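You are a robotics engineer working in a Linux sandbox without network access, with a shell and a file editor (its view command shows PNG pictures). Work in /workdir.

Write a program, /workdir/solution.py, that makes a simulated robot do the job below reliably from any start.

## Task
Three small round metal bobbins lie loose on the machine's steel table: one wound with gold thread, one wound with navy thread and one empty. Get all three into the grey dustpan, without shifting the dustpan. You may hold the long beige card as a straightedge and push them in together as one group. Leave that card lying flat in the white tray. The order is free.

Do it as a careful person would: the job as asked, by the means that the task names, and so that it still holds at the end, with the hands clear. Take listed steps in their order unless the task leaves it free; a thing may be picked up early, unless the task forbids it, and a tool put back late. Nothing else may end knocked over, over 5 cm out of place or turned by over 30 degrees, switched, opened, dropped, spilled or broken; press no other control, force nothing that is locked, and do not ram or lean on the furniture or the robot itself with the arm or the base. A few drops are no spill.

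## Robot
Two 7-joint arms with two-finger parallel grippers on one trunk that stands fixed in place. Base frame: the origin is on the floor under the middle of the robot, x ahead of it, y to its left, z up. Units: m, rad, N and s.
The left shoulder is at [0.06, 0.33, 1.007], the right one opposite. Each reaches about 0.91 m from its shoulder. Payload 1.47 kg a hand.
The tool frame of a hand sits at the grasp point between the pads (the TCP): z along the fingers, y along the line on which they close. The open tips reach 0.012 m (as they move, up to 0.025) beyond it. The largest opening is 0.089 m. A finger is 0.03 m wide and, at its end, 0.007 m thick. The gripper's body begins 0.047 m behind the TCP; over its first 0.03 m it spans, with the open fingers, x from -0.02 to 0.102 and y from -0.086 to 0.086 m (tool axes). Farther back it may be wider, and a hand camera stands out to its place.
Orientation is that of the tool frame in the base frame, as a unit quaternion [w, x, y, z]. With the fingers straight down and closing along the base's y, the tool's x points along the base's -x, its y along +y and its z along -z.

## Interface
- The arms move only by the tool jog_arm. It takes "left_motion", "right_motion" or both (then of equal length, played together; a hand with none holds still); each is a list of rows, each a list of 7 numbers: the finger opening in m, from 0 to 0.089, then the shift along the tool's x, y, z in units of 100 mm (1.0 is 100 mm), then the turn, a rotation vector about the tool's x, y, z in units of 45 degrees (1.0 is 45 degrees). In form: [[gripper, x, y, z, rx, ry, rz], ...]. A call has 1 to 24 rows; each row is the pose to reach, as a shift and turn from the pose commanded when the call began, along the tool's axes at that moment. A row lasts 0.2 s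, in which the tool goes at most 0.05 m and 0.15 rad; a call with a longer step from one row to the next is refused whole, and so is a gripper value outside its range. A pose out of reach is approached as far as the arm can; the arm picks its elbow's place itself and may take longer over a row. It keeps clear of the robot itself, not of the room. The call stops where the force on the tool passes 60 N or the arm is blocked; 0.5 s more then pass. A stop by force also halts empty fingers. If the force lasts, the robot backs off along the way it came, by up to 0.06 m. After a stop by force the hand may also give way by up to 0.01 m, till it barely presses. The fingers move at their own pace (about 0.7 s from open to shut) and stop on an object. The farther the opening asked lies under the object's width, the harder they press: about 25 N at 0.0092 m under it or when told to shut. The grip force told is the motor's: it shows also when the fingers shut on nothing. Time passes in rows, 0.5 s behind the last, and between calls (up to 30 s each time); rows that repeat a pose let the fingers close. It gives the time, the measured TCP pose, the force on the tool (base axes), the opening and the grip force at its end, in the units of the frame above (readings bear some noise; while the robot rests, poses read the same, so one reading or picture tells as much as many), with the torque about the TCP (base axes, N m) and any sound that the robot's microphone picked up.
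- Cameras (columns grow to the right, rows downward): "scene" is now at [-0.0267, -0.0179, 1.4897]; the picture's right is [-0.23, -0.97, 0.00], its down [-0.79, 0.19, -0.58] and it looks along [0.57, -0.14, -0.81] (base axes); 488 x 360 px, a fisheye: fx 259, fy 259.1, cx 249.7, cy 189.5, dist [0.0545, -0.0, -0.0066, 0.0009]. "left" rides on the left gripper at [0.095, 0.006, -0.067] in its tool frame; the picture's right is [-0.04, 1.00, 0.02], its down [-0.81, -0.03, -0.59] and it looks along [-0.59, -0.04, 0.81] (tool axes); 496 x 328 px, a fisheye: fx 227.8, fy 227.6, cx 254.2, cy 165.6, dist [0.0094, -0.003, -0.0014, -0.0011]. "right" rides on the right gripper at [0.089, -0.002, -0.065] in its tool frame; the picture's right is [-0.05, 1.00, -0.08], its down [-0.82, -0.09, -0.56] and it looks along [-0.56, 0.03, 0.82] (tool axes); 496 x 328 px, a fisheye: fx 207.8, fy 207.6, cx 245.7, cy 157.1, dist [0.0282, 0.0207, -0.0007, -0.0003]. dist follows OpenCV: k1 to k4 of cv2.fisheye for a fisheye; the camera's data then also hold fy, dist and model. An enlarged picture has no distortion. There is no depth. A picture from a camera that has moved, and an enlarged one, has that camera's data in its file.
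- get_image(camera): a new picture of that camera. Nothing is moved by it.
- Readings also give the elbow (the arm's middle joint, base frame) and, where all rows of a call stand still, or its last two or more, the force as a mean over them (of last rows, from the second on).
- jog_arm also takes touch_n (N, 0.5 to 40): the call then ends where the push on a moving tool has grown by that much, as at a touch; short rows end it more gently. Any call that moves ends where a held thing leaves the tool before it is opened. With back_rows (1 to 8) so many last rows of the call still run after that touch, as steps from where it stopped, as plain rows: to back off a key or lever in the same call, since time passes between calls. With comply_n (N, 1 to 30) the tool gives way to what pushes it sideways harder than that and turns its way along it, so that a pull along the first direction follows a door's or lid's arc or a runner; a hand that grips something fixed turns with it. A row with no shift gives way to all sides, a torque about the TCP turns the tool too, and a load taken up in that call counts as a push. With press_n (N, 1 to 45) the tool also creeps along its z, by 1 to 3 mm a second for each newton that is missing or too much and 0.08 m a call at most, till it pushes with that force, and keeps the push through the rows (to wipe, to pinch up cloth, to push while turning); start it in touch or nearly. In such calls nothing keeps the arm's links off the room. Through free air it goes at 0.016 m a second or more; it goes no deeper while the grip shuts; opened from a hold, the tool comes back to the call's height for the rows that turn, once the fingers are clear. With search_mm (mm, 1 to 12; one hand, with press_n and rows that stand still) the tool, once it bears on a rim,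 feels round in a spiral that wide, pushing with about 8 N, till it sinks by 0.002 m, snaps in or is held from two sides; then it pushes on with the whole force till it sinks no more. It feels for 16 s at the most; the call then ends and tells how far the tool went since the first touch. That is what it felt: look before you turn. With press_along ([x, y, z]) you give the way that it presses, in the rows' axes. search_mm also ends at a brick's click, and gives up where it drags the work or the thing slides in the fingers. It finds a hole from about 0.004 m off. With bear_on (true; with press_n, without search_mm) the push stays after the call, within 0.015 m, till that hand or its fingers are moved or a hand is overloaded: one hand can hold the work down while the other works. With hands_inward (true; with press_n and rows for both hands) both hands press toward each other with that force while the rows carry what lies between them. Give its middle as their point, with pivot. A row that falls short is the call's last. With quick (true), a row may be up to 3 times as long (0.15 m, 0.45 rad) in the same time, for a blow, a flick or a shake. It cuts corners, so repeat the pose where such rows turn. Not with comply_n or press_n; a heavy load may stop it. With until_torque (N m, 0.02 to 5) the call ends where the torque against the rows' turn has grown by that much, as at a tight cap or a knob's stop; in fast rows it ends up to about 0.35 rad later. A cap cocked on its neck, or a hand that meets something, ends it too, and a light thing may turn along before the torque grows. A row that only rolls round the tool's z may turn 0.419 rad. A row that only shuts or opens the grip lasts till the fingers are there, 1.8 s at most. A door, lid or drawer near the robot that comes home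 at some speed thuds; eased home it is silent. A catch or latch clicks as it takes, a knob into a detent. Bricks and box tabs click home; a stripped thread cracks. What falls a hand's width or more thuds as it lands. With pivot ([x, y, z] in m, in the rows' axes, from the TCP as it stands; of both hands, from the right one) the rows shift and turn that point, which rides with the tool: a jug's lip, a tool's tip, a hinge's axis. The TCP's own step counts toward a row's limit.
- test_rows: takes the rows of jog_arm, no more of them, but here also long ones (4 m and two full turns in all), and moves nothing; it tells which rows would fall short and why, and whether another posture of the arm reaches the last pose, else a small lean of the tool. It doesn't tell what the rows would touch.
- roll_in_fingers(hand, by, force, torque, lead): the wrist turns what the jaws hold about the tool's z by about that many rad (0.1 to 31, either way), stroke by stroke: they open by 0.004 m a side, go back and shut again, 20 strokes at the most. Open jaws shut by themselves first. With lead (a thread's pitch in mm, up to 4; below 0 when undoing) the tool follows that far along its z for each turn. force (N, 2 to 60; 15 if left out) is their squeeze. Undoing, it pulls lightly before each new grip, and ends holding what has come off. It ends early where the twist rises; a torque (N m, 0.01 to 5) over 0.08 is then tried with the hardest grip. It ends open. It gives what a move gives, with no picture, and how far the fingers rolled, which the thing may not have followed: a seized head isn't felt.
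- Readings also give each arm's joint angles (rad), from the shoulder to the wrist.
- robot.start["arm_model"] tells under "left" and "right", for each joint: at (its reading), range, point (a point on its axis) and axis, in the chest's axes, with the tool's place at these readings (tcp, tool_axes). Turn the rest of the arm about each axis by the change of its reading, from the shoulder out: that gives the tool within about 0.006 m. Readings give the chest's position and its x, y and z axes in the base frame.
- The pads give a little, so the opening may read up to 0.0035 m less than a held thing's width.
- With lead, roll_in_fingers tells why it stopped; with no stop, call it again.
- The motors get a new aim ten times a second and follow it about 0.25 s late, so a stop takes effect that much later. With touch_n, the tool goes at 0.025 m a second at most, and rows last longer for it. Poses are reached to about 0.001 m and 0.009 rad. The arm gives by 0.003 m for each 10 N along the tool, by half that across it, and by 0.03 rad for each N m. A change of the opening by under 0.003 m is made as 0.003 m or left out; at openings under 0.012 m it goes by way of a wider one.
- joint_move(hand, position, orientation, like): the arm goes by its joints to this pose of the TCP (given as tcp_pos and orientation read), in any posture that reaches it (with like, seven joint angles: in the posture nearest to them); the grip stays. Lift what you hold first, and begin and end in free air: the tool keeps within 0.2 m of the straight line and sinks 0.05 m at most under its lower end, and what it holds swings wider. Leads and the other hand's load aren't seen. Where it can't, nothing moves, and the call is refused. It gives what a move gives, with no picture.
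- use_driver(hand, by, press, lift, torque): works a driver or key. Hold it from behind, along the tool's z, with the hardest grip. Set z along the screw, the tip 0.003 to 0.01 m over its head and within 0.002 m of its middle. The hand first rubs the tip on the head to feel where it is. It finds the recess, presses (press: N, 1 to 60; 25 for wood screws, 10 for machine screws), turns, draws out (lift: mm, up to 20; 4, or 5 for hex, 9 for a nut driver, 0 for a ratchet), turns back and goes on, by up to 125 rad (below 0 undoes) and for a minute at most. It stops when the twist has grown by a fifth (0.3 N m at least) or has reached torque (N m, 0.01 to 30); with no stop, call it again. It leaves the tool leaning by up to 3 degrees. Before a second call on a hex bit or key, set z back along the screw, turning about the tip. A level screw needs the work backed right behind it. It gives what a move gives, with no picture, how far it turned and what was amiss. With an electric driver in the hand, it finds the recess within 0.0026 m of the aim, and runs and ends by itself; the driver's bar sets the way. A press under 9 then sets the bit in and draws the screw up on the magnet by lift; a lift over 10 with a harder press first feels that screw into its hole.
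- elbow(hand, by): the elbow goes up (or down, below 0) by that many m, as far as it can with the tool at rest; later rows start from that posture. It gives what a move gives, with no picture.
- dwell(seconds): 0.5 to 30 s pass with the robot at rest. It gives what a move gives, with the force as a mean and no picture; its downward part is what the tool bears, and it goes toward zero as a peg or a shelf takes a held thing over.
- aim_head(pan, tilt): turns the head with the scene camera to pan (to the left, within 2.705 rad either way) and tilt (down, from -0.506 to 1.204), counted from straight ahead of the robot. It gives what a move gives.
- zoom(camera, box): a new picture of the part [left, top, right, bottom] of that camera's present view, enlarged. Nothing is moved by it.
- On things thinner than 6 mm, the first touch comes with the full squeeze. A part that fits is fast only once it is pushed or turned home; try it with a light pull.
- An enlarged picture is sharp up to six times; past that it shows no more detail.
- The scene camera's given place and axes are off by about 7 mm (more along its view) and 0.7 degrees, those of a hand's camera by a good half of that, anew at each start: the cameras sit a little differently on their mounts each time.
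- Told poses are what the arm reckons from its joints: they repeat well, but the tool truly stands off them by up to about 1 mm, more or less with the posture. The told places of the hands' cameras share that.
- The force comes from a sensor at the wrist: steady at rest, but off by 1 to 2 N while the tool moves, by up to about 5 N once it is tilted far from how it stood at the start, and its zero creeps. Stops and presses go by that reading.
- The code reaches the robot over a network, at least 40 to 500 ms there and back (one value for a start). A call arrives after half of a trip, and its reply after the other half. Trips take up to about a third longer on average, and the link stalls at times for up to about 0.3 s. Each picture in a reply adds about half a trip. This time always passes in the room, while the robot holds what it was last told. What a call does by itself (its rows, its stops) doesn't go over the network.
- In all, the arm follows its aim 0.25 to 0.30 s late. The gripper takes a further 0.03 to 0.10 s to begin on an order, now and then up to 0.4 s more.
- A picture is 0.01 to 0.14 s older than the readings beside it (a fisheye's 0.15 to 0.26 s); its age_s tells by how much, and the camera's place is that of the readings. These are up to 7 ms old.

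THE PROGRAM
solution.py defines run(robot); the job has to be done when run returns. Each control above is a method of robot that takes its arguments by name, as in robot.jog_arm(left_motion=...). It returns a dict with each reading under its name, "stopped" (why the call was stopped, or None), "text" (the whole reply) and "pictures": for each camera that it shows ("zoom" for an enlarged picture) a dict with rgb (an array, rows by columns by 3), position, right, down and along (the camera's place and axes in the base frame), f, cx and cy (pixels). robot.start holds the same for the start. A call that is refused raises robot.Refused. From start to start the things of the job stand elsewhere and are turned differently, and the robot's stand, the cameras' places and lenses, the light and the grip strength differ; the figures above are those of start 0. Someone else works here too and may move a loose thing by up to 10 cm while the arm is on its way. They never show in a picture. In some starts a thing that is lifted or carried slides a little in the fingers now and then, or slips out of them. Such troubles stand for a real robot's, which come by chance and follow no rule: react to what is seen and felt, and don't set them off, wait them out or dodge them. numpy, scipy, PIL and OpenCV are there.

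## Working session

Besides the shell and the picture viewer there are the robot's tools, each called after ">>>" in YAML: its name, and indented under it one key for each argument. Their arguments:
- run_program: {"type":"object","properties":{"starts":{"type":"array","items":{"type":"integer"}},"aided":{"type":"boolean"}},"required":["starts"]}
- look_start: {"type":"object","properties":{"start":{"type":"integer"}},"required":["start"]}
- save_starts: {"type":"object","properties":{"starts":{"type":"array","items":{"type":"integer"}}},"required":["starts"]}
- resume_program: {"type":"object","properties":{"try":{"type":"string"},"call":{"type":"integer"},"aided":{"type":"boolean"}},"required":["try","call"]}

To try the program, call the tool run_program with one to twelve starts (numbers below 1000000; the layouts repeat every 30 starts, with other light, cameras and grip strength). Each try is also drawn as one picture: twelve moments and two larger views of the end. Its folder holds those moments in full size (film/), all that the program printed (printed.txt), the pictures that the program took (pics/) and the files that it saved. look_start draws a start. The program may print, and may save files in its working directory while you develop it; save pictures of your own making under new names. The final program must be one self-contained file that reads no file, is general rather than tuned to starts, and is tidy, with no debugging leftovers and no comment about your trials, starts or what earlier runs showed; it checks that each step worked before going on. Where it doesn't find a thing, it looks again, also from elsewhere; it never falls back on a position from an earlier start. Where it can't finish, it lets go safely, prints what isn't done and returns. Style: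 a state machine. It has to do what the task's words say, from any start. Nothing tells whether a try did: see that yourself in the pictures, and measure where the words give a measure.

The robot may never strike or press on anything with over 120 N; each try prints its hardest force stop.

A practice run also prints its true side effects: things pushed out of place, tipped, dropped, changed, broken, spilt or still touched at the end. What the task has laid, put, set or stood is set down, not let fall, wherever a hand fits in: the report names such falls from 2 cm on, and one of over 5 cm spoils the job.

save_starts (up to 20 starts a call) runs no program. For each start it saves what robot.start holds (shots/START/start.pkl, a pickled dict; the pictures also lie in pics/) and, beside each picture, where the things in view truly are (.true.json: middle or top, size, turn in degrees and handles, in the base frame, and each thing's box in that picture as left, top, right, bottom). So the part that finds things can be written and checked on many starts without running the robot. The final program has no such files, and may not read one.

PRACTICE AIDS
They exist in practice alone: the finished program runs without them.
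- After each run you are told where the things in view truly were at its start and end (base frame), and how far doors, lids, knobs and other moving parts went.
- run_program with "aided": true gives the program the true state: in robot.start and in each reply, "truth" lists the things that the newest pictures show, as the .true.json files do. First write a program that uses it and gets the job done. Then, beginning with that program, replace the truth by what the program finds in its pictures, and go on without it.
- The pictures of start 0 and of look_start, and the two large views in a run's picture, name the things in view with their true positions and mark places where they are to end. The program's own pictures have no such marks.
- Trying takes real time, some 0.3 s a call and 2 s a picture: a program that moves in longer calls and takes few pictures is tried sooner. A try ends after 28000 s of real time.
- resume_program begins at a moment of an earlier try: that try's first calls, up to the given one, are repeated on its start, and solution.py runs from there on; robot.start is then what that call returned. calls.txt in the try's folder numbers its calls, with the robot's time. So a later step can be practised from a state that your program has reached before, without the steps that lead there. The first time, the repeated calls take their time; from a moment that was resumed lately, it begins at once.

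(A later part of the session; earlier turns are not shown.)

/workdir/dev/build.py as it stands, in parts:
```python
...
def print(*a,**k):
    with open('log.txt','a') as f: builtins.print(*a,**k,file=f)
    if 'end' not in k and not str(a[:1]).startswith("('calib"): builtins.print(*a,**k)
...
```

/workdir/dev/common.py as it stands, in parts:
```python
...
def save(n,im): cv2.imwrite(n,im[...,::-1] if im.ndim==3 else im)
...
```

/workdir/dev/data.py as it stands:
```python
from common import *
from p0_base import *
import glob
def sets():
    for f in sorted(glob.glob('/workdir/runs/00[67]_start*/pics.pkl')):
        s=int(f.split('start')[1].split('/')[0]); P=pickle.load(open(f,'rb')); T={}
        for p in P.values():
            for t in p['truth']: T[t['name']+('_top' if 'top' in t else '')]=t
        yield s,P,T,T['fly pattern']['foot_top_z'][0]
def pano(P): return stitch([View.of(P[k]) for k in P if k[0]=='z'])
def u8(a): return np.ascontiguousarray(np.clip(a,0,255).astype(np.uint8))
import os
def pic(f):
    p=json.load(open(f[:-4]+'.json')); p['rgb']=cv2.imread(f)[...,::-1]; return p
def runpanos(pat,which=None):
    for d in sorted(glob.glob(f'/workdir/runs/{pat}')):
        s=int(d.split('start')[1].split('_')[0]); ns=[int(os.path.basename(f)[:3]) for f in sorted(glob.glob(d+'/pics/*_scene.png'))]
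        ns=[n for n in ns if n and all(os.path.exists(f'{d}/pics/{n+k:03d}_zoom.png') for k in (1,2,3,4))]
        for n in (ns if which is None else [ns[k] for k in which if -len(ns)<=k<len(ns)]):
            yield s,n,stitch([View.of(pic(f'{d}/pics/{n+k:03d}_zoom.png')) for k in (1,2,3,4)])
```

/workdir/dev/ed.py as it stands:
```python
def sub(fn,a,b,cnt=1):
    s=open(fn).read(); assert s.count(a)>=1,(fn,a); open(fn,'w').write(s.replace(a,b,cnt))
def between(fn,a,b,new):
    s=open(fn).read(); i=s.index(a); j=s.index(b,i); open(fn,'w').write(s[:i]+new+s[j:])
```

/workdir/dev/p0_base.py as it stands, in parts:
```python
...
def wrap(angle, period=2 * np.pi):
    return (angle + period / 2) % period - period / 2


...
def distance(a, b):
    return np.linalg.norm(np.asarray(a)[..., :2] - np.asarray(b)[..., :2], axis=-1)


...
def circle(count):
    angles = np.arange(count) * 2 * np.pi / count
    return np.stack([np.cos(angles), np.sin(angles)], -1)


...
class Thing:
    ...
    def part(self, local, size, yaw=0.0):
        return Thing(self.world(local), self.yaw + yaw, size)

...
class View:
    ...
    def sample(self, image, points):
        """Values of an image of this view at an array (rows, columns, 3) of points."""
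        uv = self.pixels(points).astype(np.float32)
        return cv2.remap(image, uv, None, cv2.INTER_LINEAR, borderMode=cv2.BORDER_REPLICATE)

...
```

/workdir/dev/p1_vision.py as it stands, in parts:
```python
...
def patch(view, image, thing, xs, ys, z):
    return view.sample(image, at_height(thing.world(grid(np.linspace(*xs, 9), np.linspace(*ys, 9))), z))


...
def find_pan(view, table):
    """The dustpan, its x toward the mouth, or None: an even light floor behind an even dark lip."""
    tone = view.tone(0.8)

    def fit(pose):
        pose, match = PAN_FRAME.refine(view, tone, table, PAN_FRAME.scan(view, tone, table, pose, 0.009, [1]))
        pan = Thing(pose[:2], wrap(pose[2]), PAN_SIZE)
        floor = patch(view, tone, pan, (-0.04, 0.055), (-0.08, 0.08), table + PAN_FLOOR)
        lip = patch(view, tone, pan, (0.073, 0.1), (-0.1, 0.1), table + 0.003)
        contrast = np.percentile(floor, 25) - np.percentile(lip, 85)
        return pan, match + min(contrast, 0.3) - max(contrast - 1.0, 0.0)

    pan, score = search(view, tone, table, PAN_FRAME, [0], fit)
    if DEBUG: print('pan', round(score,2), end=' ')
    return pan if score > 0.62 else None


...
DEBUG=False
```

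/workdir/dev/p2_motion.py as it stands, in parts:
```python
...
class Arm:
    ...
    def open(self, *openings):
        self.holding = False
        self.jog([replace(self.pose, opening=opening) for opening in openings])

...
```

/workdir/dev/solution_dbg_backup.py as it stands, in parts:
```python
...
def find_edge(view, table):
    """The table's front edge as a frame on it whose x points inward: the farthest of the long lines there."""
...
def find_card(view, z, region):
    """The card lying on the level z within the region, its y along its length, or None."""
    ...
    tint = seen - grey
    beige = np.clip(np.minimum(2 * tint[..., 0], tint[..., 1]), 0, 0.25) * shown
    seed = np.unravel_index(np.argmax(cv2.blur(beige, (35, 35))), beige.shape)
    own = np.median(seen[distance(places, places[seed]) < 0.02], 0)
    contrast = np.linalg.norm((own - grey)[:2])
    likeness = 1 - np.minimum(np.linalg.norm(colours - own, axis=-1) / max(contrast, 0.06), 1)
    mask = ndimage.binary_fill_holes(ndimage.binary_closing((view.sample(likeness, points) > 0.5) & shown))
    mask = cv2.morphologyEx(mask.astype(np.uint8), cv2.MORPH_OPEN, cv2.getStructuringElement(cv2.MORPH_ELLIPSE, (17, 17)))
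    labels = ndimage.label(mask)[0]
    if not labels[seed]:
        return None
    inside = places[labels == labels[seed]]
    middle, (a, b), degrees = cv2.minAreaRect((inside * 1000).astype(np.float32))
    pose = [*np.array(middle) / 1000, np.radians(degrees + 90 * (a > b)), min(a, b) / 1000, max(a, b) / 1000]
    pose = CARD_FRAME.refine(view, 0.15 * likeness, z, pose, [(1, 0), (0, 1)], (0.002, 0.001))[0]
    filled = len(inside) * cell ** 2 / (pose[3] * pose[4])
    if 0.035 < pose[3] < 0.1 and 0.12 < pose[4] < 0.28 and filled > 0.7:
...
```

View /workdir/dev/a.png

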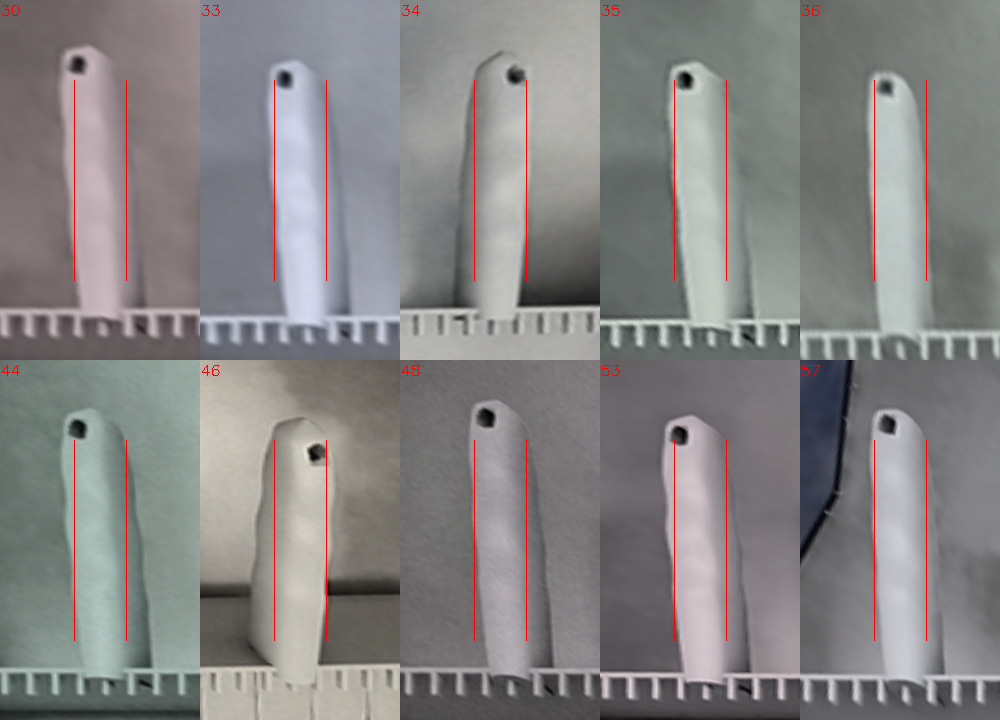

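```bash
cd /workdir/dev && export OMP_NUM_THREADS=1; python3 - <<'E'
from ed import *
f='p1_vision.py'
sub(f,'np.linspace(*xs, 9), np.linspace(*ys, 9)','np.linspace(*xs, 15), np.linspace(*ys, 15)')
sub(f,'''        contrast = np.percentile(floor, 25) - np.percentile(lip, 85)
        return pan, match + min(contrast, 0.3) - max(contrast - 1.0, 0.0)''','''        handle = patch(view, tone, pan, (-0.233, -0.211), (-0.009, 0.009), table + 0.06)
        contrast, hole = np.percentile(floor, 25) - np.percentile(lip, 85), np.median(handle) - handle.min()
        if DEBUG == 2: LOG.append((pan,match,contrast,hole))
        return pan, match + min(contrast, 0.3) - max(contrast - 1.0, 0.0) + min(0.5 * hole, 0.25)''')
sub(f,'an even light floor behind an even dark lip."""','an even dark lip, an even light floor, a hole in the handle."""')
open(f,'a').write('LOG=[]\n')
E
cat > t8.py <<'E'
from t2 import *
import p1_vision as V
def job(d):
    s=int(d.split('start')[1]); out=[]
    txt=open(d+'/log.txt').read() if os.path.exists(d+'/log.txt') else open(d+'/printed.txt').read()
    z=float(txt.split('table ')[1].split()[0])
    for _,n,v in runpanos(os.path.basename(d),[0,2,4,5]):
        V.LOG.clear(); V.DEBUG=2; sys.stdout=open('/dev/null','w'); find_pan(v,z if n>10 else 0.92); sys.stdout=sys.__stdout__; V.DEBUG=0
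        sc=lambda r:r[1]+min(r[2],.3)-max(r[2]-1,0)+min(.5*r[3],.25)
        L=sorted(V.LOG,key=lambda r:-sc(r)); F=[r for r in L if distance(r[0].xy,L[0][0].xy)>0.012 or abs(wrap(r[0].yaw-L[0][0].yaw))>.2]
        out.append(f'{L[0][0].yaw:.1f} {sc(L[0]):.2f}/{sc(F[0]):.2f} h{L[0][3]:.1f} d{distance(F[0][0].xy,L[0][0].xy)*1000:.0f}|')
    return f'{s} '+' '.join(out)
from multiprocessing import Pool
for o in Pool(2).imap(job,sorted(sum((glob.glob('/workdir/runs/'+a) for a in sys.argv[1:]),[]))): print(o,flush=True)
E
timeout 570 python3 t8.py '009*' '018*'
```

```text
60 1.6 1.23/0.79 h1.1 d48| 1.6 1.22/0.78 h1.2 d47| 1.6 1.22/0.77 h1.1 d46| 1.6 1.22/0.81 h1.1 d47|
61 1.7 1.15/0.73 h1.3 d28| 1.7 1.16/0.76 h1.3 d44| 1.7 1.16/0.77 h1.2 d46|
62 1.9 0.94/0.69 h1.6 d43| 1.8 1.01/0.67 h1.6 d37| 1.8 1.01/0.67 h1.7 d37| 1.8 1.00/0.74 h1.6 d205|
63 1.4 0.96/0.96 h0.7 d15| 1.4 0.99/0.86 h1.6 d44| 1.4 0.98/0.86 h1.7 d46|
65 1.7 1.24/0.90 h1.2 d26| 1.7 1.24/0.88 h1.2 d26| 1.7 1.24/0.86 h1.2 d43| 1.7 1.23/0.85 h1.2 d44|
68 1.4 1.06/0.81 h1.4 d46| 1.4 1.10/0.88 h1.2 d43| 1.4 1.09/1.00 h1.3 d55| 1.4 1.10/0.91 h1.3 d43|
70 1.4 1.11/0.83 h1.6 d49| 1.4 1.06/0.83 h1.6 d41| 1.4 1.06/0.84 h1.6 d42| 1.4 1.05/0.85 h1.6 d42|
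74 1.5 1.06/0.82 h1.5 d179| 1.5 1.17/0.70 h1.5 d185| 1.5 1.18/0.35 h1.5 d49|
76 -1.6 0.86/0.69 h0.3 d832| -1.6 0.95/0.67 h1.4 d829| -1.6 0.91/0.67 h0.4 d829| -1.6 0.92/0.67 h0.4 d831|
83 1.6 1.11/0.77 h1.5 d1007| 1.6 1.05/0.91 h1.5 d1014| 1.6 1.04/0.94 h1.5 d1013| 1.6 1.04/0.51 h1.5 d712|
87 1.9 1.15/0.78 h1.0 d495| 1.9 1.06/0.83 h0.9 d502| 1.9 1.06/0.80 h1.0 d500| 1.9 1.06/0.82 h1.0 d512|
88 1.6 1.22/0.70 h1.1 d625| 1.6 1.23/0.54 h1.4 d655| 1.6 1.23/0.56 h1.4 d655| 1.6 1.23/0.55 h1.4 d655|
45 1.5 1.27/0.81 h0.8 d32| 1.5 1.16/0.84 h0.9 d46| 1.5 1.16/0.87 h0.8 d45| 1.5 1.16/0.87 h0.8 d45|
52 1.5 1.10/0.82 h1.3 d681| 1.5 1.19/0.71 h1.4 d689| 1.5 1.19/0.80 h1.3 d690| 1.5 1.19/0.71 h1.3 d689|
55 1.5 1.23/0.71 h1.5 d597| 1.5 1.23/0.70 h1.4 d596| 1.5 1.23/0.69 h1.5 d595| 1.5 1.23/0.63 h1.5 d609|
63 1.4 0.94/0.89 h1.5 d13| 1.4 0.99/0.83 h1.5 d42| 1.4 0.99/0.87 h1.6 d46| 1.4 0.99/0.86 h1.4 d47|
65 1.7 1.24/0.91 h1.1 d26| 1.7 1.24/0.89 h1.2 d29| 1.7 1.24/0.85 h1.2 d43| 1.7 1.24/0.86 h1.2 d43|
88 1.6 1.22/0.94 h1.2 d607| 1.6 1.23/0.94 h1.4 d610| 1.6 1.23/0.56 h1.4 d659| 1.6 1.22/0.60 h1.4 d643|
```

```bash
cd /workdir/dev && export OMP_NUM_THREADS=1; python3 - <<'E'
from ed import *
f='p1_vision.py'
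sub(f,'np.linspace(*xs, 15), np.linspace(*ys, 15)','np.linspace(*xs, 25), np.linspace(*ys, 25)')
sub(f,'''        handle = patch(view, tone, pan, (-0.233, -0.211), (-0.009, 0.009), table + 0.06)
        contrast, hole = np.percentile(floor, 25) - np.percentile(lip, 85), np.median(handle) - handle.min()
''','''        handle = patch(view, tone, pan, (-0.241, -0.201), (-0.02, 0.02), table + 0.06)
        around = np.min([np.roll(handle, np.rint(4 * way).astype(int), (0, 1)) for way in circle(8)], 0)
        contrast, hole = np.percentile(floor, 25) - np.percentile(lip, 85), (around - handle)[4:-4, 4:-4].max()
''')
sub(f,'min(0.5 * hole, 0.25)','min(0.6 * hole, 0.35)')
sub('t8.py','min(.5*r[3],.25)','min(.6*r[3],.35)')
E
timeout 570 python3 t8.py '009*' '018*'
```

```text
60 1.6 1.33/0.76 h1.5 d48| 1.6 1.32/0.77 h1.6 d47| 1.6 1.32/0.77 h1.5 d46| 1.6 1.32/0.78 h1.5 d47|
61 1.7 1.25/0.70 h1.4 d28| 1.7 1.26/0.73 h1.5 d44| 1.7 1.26/0.72 h1.5 d46|
62 1.9 1.04/0.67 h1.4 d43| 1.8 1.11/0.64 h1.5 d37| 1.8 1.11/0.64 h1.5 d37| 1.8 1.10/0.71 h1.5 d205|
63 1.4 1.02/1.00 h0.5 d15| 1.4 1.09/0.83 h1.4 d44| 1.4 1.08/0.83 h1.5 d46|
65 1.7 1.34/0.82 h1.4 d43| 1.7 1.34/0.81 h1.3 d42| 1.7 1.34/0.84 h1.2 d43| 1.7 1.33/0.83 h1.3 d44|
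68 1.4 1.16/0.68 h1.6 d46| 1.4 1.20/0.74 h1.4 d43| 1.4 1.19/0.77 h1.5 d43| 1.4 1.20/0.77 h1.4 d43|
70 1.4 1.21/0.75 h1.5 d49| 1.4 1.16/0.74 h1.4 d41| 1.4 1.16/0.75 h1.4 d42| 1.4 1.15/0.76 h1.4 d42|
74 1.5 1.16/0.69 h1.4 d192| 1.5 1.27/0.65 h1.4 d185| 1.5 1.28/0.32 h1.3 d49|
76 -1.6 1.05/0.66 h1.5 d832| -1.6 1.07/0.66 h0.8 d830| -1.6 1.07/0.65 h1.6 d829| -1.6 1.07/0.65 h1.6 d831|
83 1.6 1.21/0.75 h1.5 d1007| 1.6 1.15/0.68 h1.5 d1014| 1.6 1.14/0.75 h1.5 d1013| 1.6 1.14/0.40 h1.5 d712|
87 1.9 1.25/0.67 h1.2 d315| 1.9 1.16/0.51 h1.2 d500| 1.9 1.16/0.49 h1.2 d491| 1.9 1.16/0.50 h1.2 d512|
88 1.6 1.32/0.68 h1.3 d625| 1.6 1.33/0.54 h1.3 d655| 1.6 1.33/0.56 h1.3 d655| 1.6 1.33/0.56 h1.3 d655|
45 1.5 1.37/0.81 h1.2 d32| 1.5 1.26/0.77 h1.3 d32| 1.5 1.26/0.73 h1.2 d45| 1.5 1.26/0.76 h1.3 d33|
52 1.5 1.20/0.66 h1.5 d526| 1.5 1.29/0.67 h1.7 d324| 1.5 1.29/0.68 h1.6 d40| 1.5 1.29/0.67 h1.6 d40|
55 1.5 1.33/0.64 h1.6 d597| 1.5 1.33/0.63 h1.5 d596| 1.5 1.33/0.63 h1.6 d595| 1.5 1.33/0.57 h1.5 d609|
63 1.4 1.04/0.99 h1.5 d13| 1.4 1.09/0.83 h1.4 d42| 1.4 1.09/0.84 h1.4 d46| 1.4 1.09/0.85 h1.5 d47|
65 1.7 1.34/0.80 h1.3 d45| 1.7 1.34/0.82 h1.2 d43| 1.7 1.34/0.84 h1.3 d43| 1.7 1.34/0.84 h1.3 d43|
88 1.6 1.32/0.70 h1.3 d607| 1.6 1.33/0.70 h1.3 d610| 1.6 1.33/0.57 h1.3 d659| 1.6 1.32/0.54 h1.3 d643|
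```

```bash
cd /workdir/dev && export OMP_NUM_THREADS=1; cat > t9.py <<'E'
from t2 import *
import inspect,p1_vision as V
src=inspect.getsource(find_card).replace("    labels = ndimage","    ims.append(np.vstack([u8(view.sample(view.rgb,points)),*[u8(np.dstack([a]*3)) for a in (beige*1000,view.sample(likeness,points)*255,mask*255.)]])); print(seed,own,grey)\n    labels = ndimage")
ims=[]; exec(src)
for s,n,v in runpanos(sys.argv[1],eval(sys.argv[3])):
    z=float(sys.argv[2]); e=find_edge(v,z); print(find_card(v,z,e.part([0.13,-0.05],(0.4,1.3))))
save('a.png',np.hstack(ims))
E
python3 t9.py 018_start55 0.9205 [5]
```

```text
(np.int64(0), np.int64(0)) [0.034 0.124 0.739] [-0.001  0.011  0.781]
None
```

View /workdir/dev/a.png

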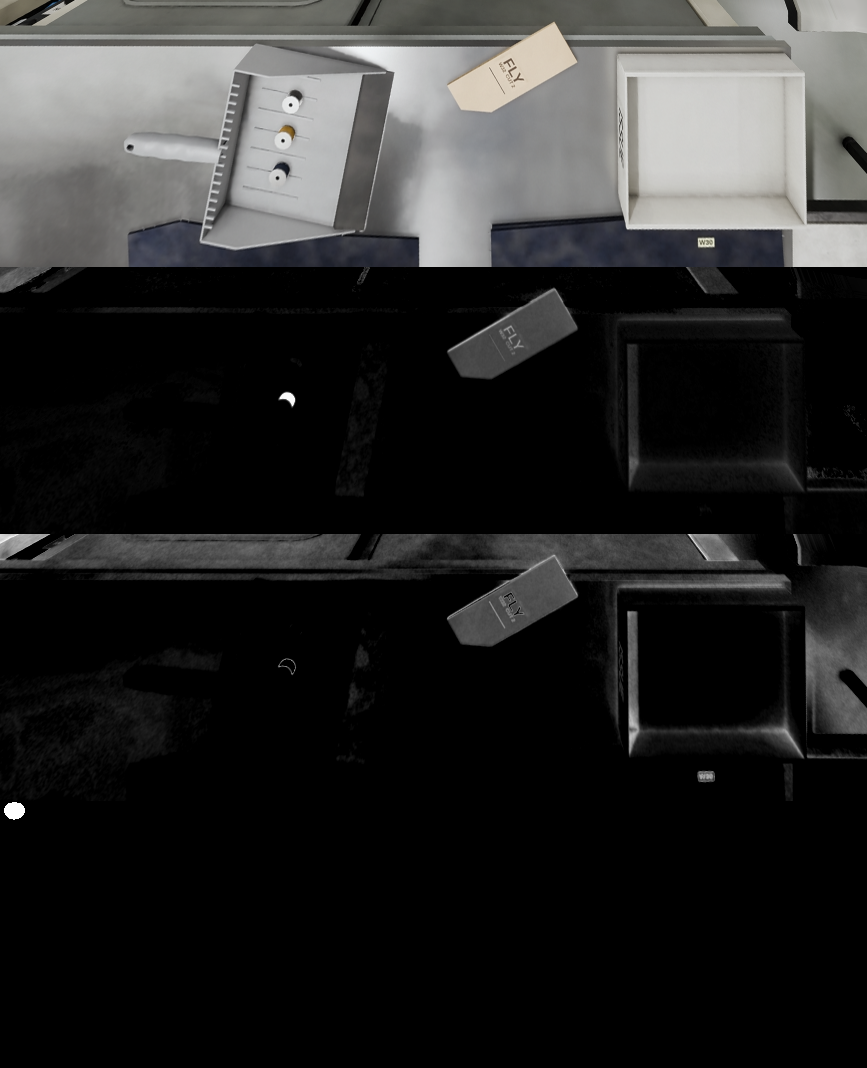

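```bash
cd /workdir/dev && ls && wc -l p*.py && cat p0_base.py && cat build.py ed.py
```

```text
a.png
b.png
b1.png
b2.png
b3.png
build.py
common.py
data.py
ed.py
edges.pkl
k1.py
k2.py
kin.py
lib0.py
lib1.py
m.py
m0.png
m1.png
m1.py
m2.png
old
p0_base.py
p1_vision.py
p2_motion.py
p3_plan.py
p4_job.py
s0.png
solution_dbg_backup.py
t1.py
t2.py
t3.py
t4.py
t5.py
t6.py
t7.py
t8.py
t9.py
tab.py
v1.py
v2.py
x1.py
xs.py
  148 p0_base.py
  258 p1_vision.py
  235 p2_motion.py
  332 p3_plan.py
  437 p4_job.py
 1410 total
from contextlib import suppress
from dataclasses import dataclass, replace
from enum import Enum, auto
from itertools import product

import cv2
import numpy as np
from scipy import ndimage
from scipy.optimize import minimize
from scipy.spatial.transform import Rotation

UP = np.array([0.0, 0.0, 1.0])


# ---------------------------------------------------------------- geometry

def rot_y(angle):
    c, s = np.cos(angle), np.sin(angle)
    return np.array([[c, 0, s], [0, 1, 0], [-s, 0, c]])


def rot_z(angle):
    c, s = np.cos(angle), np.sin(angle)
    return np.array([[c, -s, 0], [s, c, 0], [0, 0, 1]])


def wrap(angle, period=2 * np.pi):
    return (angle + period / 2) % period - period / 2


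def heading(vector):
    return float(np.arctan2(vector[1], vector[0]))


def distance(a, b):
    return np.linalg.norm(np.asarray(a)[..., :2] - np.asarray(b)[..., :2], axis=-1)


def at_height(xy, z):
    xy = np.asarray(xy, float)[..., :2]
    return np.concatenate([xy, np.broadcast_to(z, xy.shape[:-1])[..., None]], -1)


def circle(count):
    angles = np.arange(count) * 2 * np.pi / count
    return np.stack([np.cos(angles), np.sin(angles)], -1)


def grid(xs, ys):
    return np.stack(np.meshgrid(xs, ys, indexing="ij"), -1)


UNIT_OUTLINE = circle(64) / np.abs(circle(64)).max(-1, keepdims=True) / 2


@dataclass
class Thing:
    """A frame on the table, with a footprint of the given size round its origin."""
    xy: np.ndarray
    yaw: float = 0.0
    size: tuple = (0.0, 0.0)

    def world(self, local):
        return np.asarray(local, float)[..., :2] @ rot_z(self.yaw)[:2, :2].T + self.xy

    def local(self, world):
        return (np.asarray(world, float)[..., :2] - self.xy) @ rot_z(self.yaw)[:2, :2]

    def gap(self, world):
        """Distance from the footprint, negative inside it."""
        beyond = np.abs(self.local(world)) - np.asarray(self.size) / 2
        return np.linalg.norm(np.maximum(beyond, 0), axis=-1) + np.minimum(beyond.max(-1), 0)

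    def part(self, local, size, yaw=0.0):
        return Thing(self.world(local), self.yaw + yaw, size)

    def outline(self):
        return self.world(UNIT_OUTLINE * self.size)


# ---------------------------------------------------------------- pictures

@dataclass
class View:
    """A picture with its camera; axes holds the picture's right, down and along as rows."""
    rgb: np.ndarray
    position: np.ndarray
    axes: np.ndarray
    focal: np.ndarray
    centre: np.ndarray
    fisheye: np.ndarray = None

    @classmethod
    def of(cls, picture):
        return cls(np.asarray(picture["rgb"], np.float32), np.array(picture["position"], float),
                   np.array([picture[k] for k in ("right", "down", "along")], float),
                   np.array([picture["f"], picture.get("fy", picture["f"])], float),
                   np.array([picture["cx"], picture["cy"]], float),
                   picture["dist"] if picture.get("model") == "fisheye" else None)

    def pixels(self, points):
        cam = (np.asarray(points) - self.position) @ self.axes.T
        if self.fisheye is None:
            scale = 1 / np.maximum(cam[..., 2:], 1e-4)
        else:
            radius = np.maximum(np.linalg.norm(cam[..., :2], axis=-1, keepdims=True), 1e-9)
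            angle = np.minimum(np.arctan2(radius, cam[..., 2:]), 1.5)
            scale = angle * np.polyval([*self.fisheye[::-1], 1], angle ** 2) / radius
        return cam[..., :2] * scale * self.focal + self.centre

    def points(self, uv, z):
        """Where the rays through pixels of an undistorted picture meet the level z."""
        rays = at_height((np.asarray(uv, float) - self.centre) / self.focal, 1.0) @ self.axes
        return self.position + rays * (z - self.position[2]) / np.minimum(rays[..., 2:], -1e-3)

    def shows(self, points, border=2):
        uv = self.pixels(points)
        return ((uv >= border) & (uv <= np.array(self.rgb.shape[1::-1]) - 1 - border)).all(-1)

    def sample(self, image, points):
        """Values of an image of this view at an array (rows, columns, 3) of points."""
        uv = self.pixels(points).astype(np.float32)
        return cv2.remap(image, uv, None, cv2.INTER_LINEAR, borderMode=cv2.BORDER_REPLICATE)

    def tone(self, blur=0.0):
        """Logarithmic brightness, so that contrasts don't depend on the exposure."""
        grey = self.rgb.mean(-1)
        return np.log((cv2.GaussianBlur(grey, (0, 0), blur) if blur else grey) + 12)

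    def box_round(self, points):
        uv = np.clip(self.pixels(points), 0, self.rgb.shape[1::-1])
        return [int(v) for v in (*uv.min(0), *uv.max(0))]


def stitch(tiles):
    """Blends enlargements taken by one resting camera into one wide picture."""
    focal, half = 950.0, np.array([1000, 280])
    rays = (grid(np.arange(2 * half[1]), np.arange(2 * half[0]))[..., ::-1] - half) / focal
    total = np.zeros((*rays.shape[:2], 3), np.float32)
    weights = np.full((*rays.shape[:2], 1), 1e-6, np.float32)
    for tile in tiles:
        uv = (rays * tile.focal + tile.centre).astype(np.float32)
        rgb = cv2.remap(tile.rgb, uv, None, cv2.INTER_CUBIC, borderMode=cv2.BORDER_REPLICATE)
        inset = np.minimum(uv, np.array(tile.rgb.shape[1::-1], np.float32) - 1 - uv).min(-1, keepdims=True)
        weight = np.where(inset > 1, inset, 1 / (2 - np.minimum(inset, 1)))
        total += weight * rgb
        weights += weight
    return View(np.maximum(total / weights, 0), tiles[0].position, tiles[0].axes, np.array([focal, focal]), half)
import sys,re
parts=[open('/workdir/dev/p0_base.py').read().rstrip('\n')+'\n']
for n in ('p1_vision','p2_motion','p3_plan','p4_job'):
    parts.append(open(f'/workdir/dev/{n}.py').read().split('#CUT\n')[1].strip('\n')+'\n')
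s='\n\n'.join(parts)
s=''.join(l for l in s.splitlines(True) if '#DEV' not in l)
if 'debug' in sys.argv:
    s=''.join(l for l in s.splitlines(True) if not re.search(r"if DEBUG: print\('(pan|tray|card|edge', \[)",l))
    s+='\nDEBUG=True\nnp.set_printoptions(precision=4,suppress=True,linewidth=200)\n'
    s+='''
import builtins
def print(*a,**k):
    with open('log.txt','a') as f: builtins.print(*a,**k,file=f)
    if 'end' not in k and not str(a[:1]).startswith("('calib"): builtins.print(*a,**k)
'''
    for a in sys.argv[2:]: s+=open(a).read()
else: s=''.join(l for l in s.splitlines(True) if 'if DEBUG' not in l)
open('/workdir/solution.py','w').write(s); print(len(s.splitlines()),'lines')
def sub(fn,a,b,cnt=1):
    s=open(fn).read(); assert s.count(a)>=1,(fn,a); open(fn,'w').write(s.replace(a,b,cnt))
def between(fn,a,b,new):
    s=open(fn).read(); i=s.index(a); j=s.index(b,i); open(fn,'w').write(s[:i]+new+s[j:])
```

```bash
cd /workdir/dev && cat p1_vision.py
```

```text
from p0_base import *
#CUT

# ---------------------------------------------------------------- finding things

BOBBIN_RADIUS, BOBBIN_HEIGHT = 0.0127, 0.011
CARD_THICKNESS = 0.003
TRAY_SIZE, TRAY_HEIGHT, TRAY_FLOOR, TRAY_WALL = np.array([0.211, 0.249]), 0.038, 0.0035, 0.0058
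PAN_SIZE, PAN_HEIGHT, PAN_FLOOR = (0.216, 0.245), 0.05, 0.005
PAN_BED = Thing(np.array([-0.026, 0.0]), 0.0, (0.143, 0.202)) #DEV


class Wireframe:
    """Points on a thing's edges, each with the direction in which the picture should get darker."""

    def __init__(self, edges):
        """edges: (start, end, kind). A "step" is darker to the right of start -> end, a "line" to either side.
        "outer" and "inner" are the top edges of a light wall; where its face shows, the face's foot counts."""
        share = np.linspace(0.04, 0.96, 16)[:, None]
        self.edges = [(np.array(a, float), np.array(b, float), kind) for a, b, kind in edges]
        self.points = np.vstack([a + share * (b - a) for a, b, _ in self.edges])
        normals = np.repeat([np.cross(b - a, UP) for a, b, _ in self.edges], len(share), 0)
        self.normals = normals / np.linalg.norm(normals, axis=1, keepdims=True)
        self.kinds = np.repeat([kind for _, _, kind in self.edges], len(share))

    def match(self, view, image, table, poses, reach):
        """How well, up to 1, the image shows the edges for each pose (x, y, yaw, x scale, y scale)."""
        x, y, yaw, sx, sy = np.atleast_2d(poses).T[..., None]

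        def turned(a, b):
            return np.stack([a * np.cos(yaw) - b * np.sin(yaw), a * np.sin(yaw) + b * np.cos(yaw)], -1)

        xy = np.stack([x, y], -1) + turned(sx * self.points[:, 0], sy * self.points[:, 1])
        normals = turned(*self.normals.T[:2])
        outside = ((view.position[:2] - xy) * normals).sum(-1) > 0
        foot, crease = (self.kinds == "outer") & outside, (self.kinds == "inner") & ~outside
        z = table + np.select([foot, crease], [0, TRAY_FLOOR], self.points[:, 2])
        normals *= (reach + 0.003 * crease)[..., None]
        left, middle, right = (view.sample(image, at_height(xy + side * normals, z)) for side in (-1, 0, 1))
        step = np.select([crease, self.kinds == "inner", self.kinds == "line"],
                         [4 * (np.minimum(left, right) - middle), 2 * (right - left), np.abs(left - right)],
                         left - right)
        return (step / (np.abs(step) + 0.12)).mean(-1)

    def guesses(self, view, table, lines, anchors):
        """Poses that lay one of the anchor edges along one of the picture's straight lines."""
        poses = []
        for start, end, _ in (self.edges[k] for k in anchors):
            length = distance(start, end)
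            for a, b in view.points(lines, table + start[2])[..., :2]:
                spare = length - distance(a, b)
                if not -0.03 < spare < length - 0.07 or not 0.25 < a[0] < 0.95:
                    continue
                for way in ((b - a) / distance(a, b), (a - b) / distance(a, b)):
                    yaw = heading(way) - heading(end - start)
                    origin = (a + b) / 2 - (rot_z(yaw) @ (start + end) / 2)[:2]
                    slides = np.arange(-abs(spare) / 2 - 0.005, abs(spare) / 2 + 0.006, 0.005)
                    poses += [[*(origin + slide * way), yaw, 1, 1] for slide in slides]
        return np.array(poses[:30000]).reshape(-1, 5)

    def scan(self, view, image, table, pose, span, scales):
        """The best of the poses that are shifted by up to span from the given one and have one of the scales."""
        shifts = grid(*[np.arange(-span, span + 1e-6, 0.003)] * 2).reshape(-1, 2)
        poses = np.vstack([np.c_[pose[:2] + shifts, np.tile([pose[2], k, k], (len(shifts), 1))] for k in scales])
        return poses[np.argmax(self.match(view, image, table, poses, 0.003))]

    def refine(self, view, image, table, pose, scalings=(), reaches=(0.003, 0.002, 0.0012)):
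        """The best pose near the given one, and its match; scalings are the ways its size may change."""
        moves = np.vstack([np.diag([1, 1, 8, 0, 0])[:3], *[[0, 0, 0, *s] for s in scalings]])
        pose = np.array(pose, float)
        for reach in reaches:
            fit = minimize(lambda k: -self.match(view, image, table, pose + k @ moves * reach, reach)[0],
                           np.zeros(len(moves)), method="Nelder-Mead",
                           options={"initial_simplex": np.eye(len(moves) + 1, len(moves)), "xatol": 0.08,
                                    "fatol": 1e-3, "maxfev": 250})
            pose = pose + fit.x @ moves * reach
        return pose, -fit.fun


def rectangle(size, z, kind):
    corners = at_height(np.array([[1, -1], [1, 1], [-1, 1], [-1, -1]]) * np.asarray(size) / 2, z)
    return [(corners[k], corners[(k + 1) % 4], kind) for k in range(4)]


CARD_FRAME = Wireframe(rectangle((1, 1), CARD_THICKNESS / 2, "step"))
TRAY_INSIDE = rectangle(TRAY_SIZE - 2 * TRAY_WALL, TRAY_HEIGHT, "inner")
TRAY_SHAPE = Wireframe(rectangle(TRAY_SIZE, TRAY_HEIGHT, "outer"))
TRAY_FROM_AFAR = Wireframe(rectangle(TRAY_SIZE, TRAY_HEIGHT, "step") + TRAY_SHAPE.edges + TRAY_INSIDE)
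TRAY_FROM_ABOVE = Wireframe(rectangle(TRAY_SIZE, TRAY_HEIGHT, "line") + TRAY_INSIDE)
PAN_FRAME = Wireframe([
    ((0.066, -0.115, 0.005), (0.066, 0.115, 0.005), "step"),      # the floor meets the dark lip
    ((0.108, 0.118, 0.0), (0.108, -0.118, 0.0), "step"),          # the lip meets the table
    ((-0.105, 0.12, 0.048), (-0.105, -0.12, 0.048), "line"),     # back wall
    ((-0.055, 0.122, 0.048), (0.098, 0.122, 0.007), "line"),     # side walls
    ((-0.055, -0.122, 0.048), (0.098, -0.122, 0.007), "line")])


def straight_lines(tone):
    found = cv2.createLineSegmentDetector().detect(np.clip((tone - 3.0) * 95, 0, 255).astype(np.uint8))[0]
    lines = np.zeros((0, 2, 2)) if found is None else found.reshape(-1, 2, 2)
    return lines[distance(lines[:, 0], lines[:, 1]) > 40]


def patch(view, image, thing, xs, ys, z):
    return view.sample(image, at_height(thing.world(grid(np.linspace(*xs, 25), np.linspace(*ys, 25))), z))


def search(view, tone, table, frame, anchors, fit):
    """The best (thing, score) that fit(pose) makes of the frame's likeliest poses in the whole view."""
    poses = frame.guesses(view, table, straight_lines(tone), anchors)
    results = [(None, 0.0)]
    if len(poses):
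        poses = poses[np.argsort(-frame.match(view, tone, table, poses, 0.005))]
    while len(poses) and len(results) < 8:
        results.append(fit(poses[0]))
        poses = poses[(distance(poses, poses[0]) > 0.015) | (np.abs(wrap(poses[:, 2] - poses[0, 2], np.pi)) > 0.3)]
    return max(results, key=lambda result: result[1])


def find_pan(view, table):
    """The dustpan, its x toward the mouth, or None: an even dark lip, an even light floor, a hole in the handle."""
    tone = view.tone(0.8)

    def fit(pose):
        pose, match = PAN_FRAME.refine(view, tone, table, PAN_FRAME.scan(view, tone, table, pose, 0.009, [1]))
        pan = Thing(pose[:2], wrap(pose[2]), PAN_SIZE)
        floor = patch(view, tone, pan, (-0.04, 0.055), (-0.08, 0.08), table + PAN_FLOOR)
        lip = patch(view, tone, pan, (0.073, 0.1), (-0.1, 0.1), table + 0.003)
        handle = patch(view, tone, pan, (-0.241, -0.201), (-0.02, 0.02), table + 0.06)
        around = np.min([np.roll(handle, np.rint(4 * way).astype(int), (0, 1)) for way in circle(8)], 0)
        contrast, hole = np.percentile(floor, 25) - np.percentile(lip, 85), (around - handle)[4:-4, 4:-4].max()
        if DEBUG == 2: LOG.append((pan,match,contrast,hole))
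        return pan, match + min(contrast, 0.3) - max(contrast - 1.0, 0.0) + min(0.6 * hole, 0.35)

    pan, score = search(view, tone, table, PAN_FRAME, [0], fit)
    if DEBUG: print('pan', round(score,2), end=' ')
    return pan if score > 0.62 else None


def tray_fits(view, tone, table, rough, frame):
    """The frame's best pose and match near a rough place of the tray, lengthwise and crosswise."""
    for yaw in (rough.yaw, rough.yaw + np.pi / 2):
        pose = frame.scan(view, tone, table, np.array([*rough.xy, yaw]), 0.045, np.arange(0.92, 1.09, 0.02))
        pose, match = frame.refine(view, tone, table, pose, [(6, 0), (0, 6)])
        yield pose, match - abs(pose[3] - pose[4])


def tray_at(pose):
    return Thing(pose[:2], wrap(pose[2], np.pi), TRAY_SIZE * pose[3:])


def find_tray(view, table):
    """The tray, its y along its length, or None: a light box with darker ground all round it."""
    tone = view.tone(0.8)

    def contrast(pose):
        return np.mean([TRAY_SHAPE.match(view, tone, table, pose, reach) for reach in (0.01, 0.016, 0.022, 0.028)])

    def fit(pose):
        pose, match = TRAY_FROM_AFAR.refine(view, tone, table, pose, [(6, 6)])
        return tray_at(pose), match + contrast(pose)

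    rough = search(view, tone, table, TRAY_FROM_AFAR, [0, 1], fit)[0]
    if rough is None:
        return None
    fits = [(pose, match + contrast(pose)) for pose, match in tray_fits(view, tone, table, rough, TRAY_FROM_AFAR)]
    pose, score = max(fits, key=lambda result: result[1])
    if DEBUG: print('tray', np.round(sorted(r[1] for r in fits),2), end=' ')
    return tray_at(pose) if score > 0.75 else None


def find_tray_from_above(view, table, rough):
    """The tray as a view into it shows it near its rough place, or None."""
    pose, match = max(tray_fits(view, view.tone(0.8), table, rough, TRAY_FROM_ABOVE), key=lambda result: result[1])
    if DEBUG: print('above', round(match,2), end=' ')
    return tray_at(pose) if match > 0.48 else None


def find_edge(view, table):
    """The table's front edge as a frame on it whose x points inward: the farthest of the long lines there."""
    xs, ys = np.arange(0.28, 0.64, 0.001), np.arange(-0.6, 0.35, 0.008)
    tone, slopes = view.tone(0.7), np.arange(-0.3, 0.3, 0.0025)
    image = view.sample(tone, at_height(grid(np.arange(0.08, 0.84, 0.001), ys), table))
    step = np.roll(image, -2, 0) - np.roll(image, 2, 0)
    step = step / (np.abs(step) + 0.06)
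    rows = np.rint((xs[None, :, None] - 0.08 - slopes[:, None, None] * ys) / 0.001).astype(int)
    support = step[rows, np.arange(len(ys))].mean(-1)
    best = np.argmax((support ** 2).sum(1))
    support = support[best]
    strongest = np.argmax(np.abs(support))
    if DEBUG: print('edge', [(int(k-strongest),round(float(support[k]),2)) for k in range(1,len(xs)-1) if abs(support[k])>0.15 and abs(support[k])==np.abs(support[max(k-4,0):k+5]).max()], end=' ')
    peaks = np.flatnonzero((support == ndimage.maximum_filter1d(support, 9)) & (support > max(0.35, 0.55 * support.max())))
    peaks = peaks[np.abs(peaks - strongest) < 60]
    return Thing(np.array([xs[peaks.max()], 0.0]), float(np.arctan(slopes[best]))) if len(peaks) else None


def find_card(view, z, region):
    """The card lying on the level z within the region, its y along its length, or None."""
    cell = 0.0015
    places = region.world(grid(*[np.arange(-s / 2, s / 2, cell) for s in region.size]))
    points = at_height(places, z + CARD_THICKNESS / 2)
    shown = view.shows(points)
    if not shown.any():
        return None
    logs = np.log(cv2.GaussianBlur(view.rgb, (0, 0), 0.8) + 12)
    colours = np.dstack([logs[..., 0] - logs[..., 1], logs[..., 1] - logs[..., 2], 0.15 * logs.mean(-1)])
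    seen = view.sample(colours, points)
    grey = np.median(seen[shown & (seen[..., 2] >= np.percentile(seen[shown][:, 2], 30))], 0)
    tint = seen - grey
    beige = np.clip(np.minimum(2 * tint[..., 0], tint[..., 1]), 0, 0.25) * shown
    seed = np.unravel_index(np.argmax(cv2.blur(beige, (35, 35))), beige.shape)
    own = np.median(seen[distance(places, places[seed]) < 0.02], 0)
    contrast = np.linalg.norm((own - grey)[:2])
    likeness = 1 - np.minimum(np.linalg.norm(colours - own, axis=-1) / max(contrast, 0.06), 1)
    mask = ndimage.binary_fill_holes(ndimage.binary_closing((view.sample(likeness, points) > 0.5) & shown))
    mask = cv2.morphologyEx(mask.astype(np.uint8), cv2.MORPH_OPEN, cv2.getStructuringElement(cv2.MORPH_ELLIPSE, (17, 17)))
    labels = ndimage.label(mask)[0]
    if not labels[seed]:
        return None
    inside = places[labels == labels[seed]]
    middle, (a, b), degrees = cv2.minAreaRect((inside * 1000).astype(np.float32))
    pose = [*np.array(middle) / 1000, np.radians(degrees + 90 * (a > b)), min(a, b) / 1000, max(a, b) / 1000]
    pose = CARD_FRAME.refine(view, 0.15 * likeness, z, pose, [(1, 0), (0, 1)], (0.002, 0.001))[0]
    filled = len(inside) * cell ** 2 / (pose[3] * pose[4])
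    if DEBUG: print('card', np.round([contrast,filled],2), end=' ')
    if 0.035 < pose[3] < 0.1 and 0.12 < pose[4] < 0.28 and filled > 0.7:
        return Thing(pose[:2], wrap(pose[2], np.pi), pose[3:])
    return None


def whole(card):
    """The card if it shows in its full shape, as it does when it lies flat and nothing hides it; else None."""
    return card if card and 0.052 < card.size[0] < 0.08 and 0.17 < card.size[1] < 0.232 else None


def find_bobbins(view, z, region):
    """Bobbins standing on the level z, the clearest first, as (score, xy): a dark hole in an even disc."""
    cell = 0.001
    places = region.world(grid(*[np.arange(-s / 2, s / 2, cell) for s in region.size]))
    tone, top = view.tone(0.5), z + BOBBIN_HEIGHT
    image = view.sample(tone, at_height(places, top))
    hollow = cv2.GaussianBlur(image, (0, 0), 4) - cv2.GaussianBlur(image, (0, 0), 1.5)
    spots = places[(hollow == cv2.dilate(hollow, np.ones((9, 9)))) & (hollow > 0.06)]
    radii = np.array([0.0006, 0.0014, 0.0052, 0.007, 0.009])
    near = grid(*[np.linspace(-0.004, 0.004, 17)] * 2)
    found = []
    for spot in spots[view.shows(at_height(spots, top), 10)]:
        rings = view.sample(tone, at_height(spot + radii[:, None, None] * circle(16), top))
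        hole, disc = rings[:2].mean(), rings[2:]
        score = (np.median(disc) - hole) / (0.025 + disc.std())
        if score > 3:
            weight = np.maximum((np.median(disc) + hole) / 2 - view.sample(tone, at_height(spot + near, top)), 1e-9)
            found.append((float(score), spot + (weight[..., None] * near).sum((0, 1)) / weight.sum()))
    found.sort(key=lambda item: -item[0])
    return [item for k, item in enumerate(found) if all(distance(item[1], xy) > 0.02 for _, xy in found[:k])]
#CUT
DEBUG=False
LOG=[]
```

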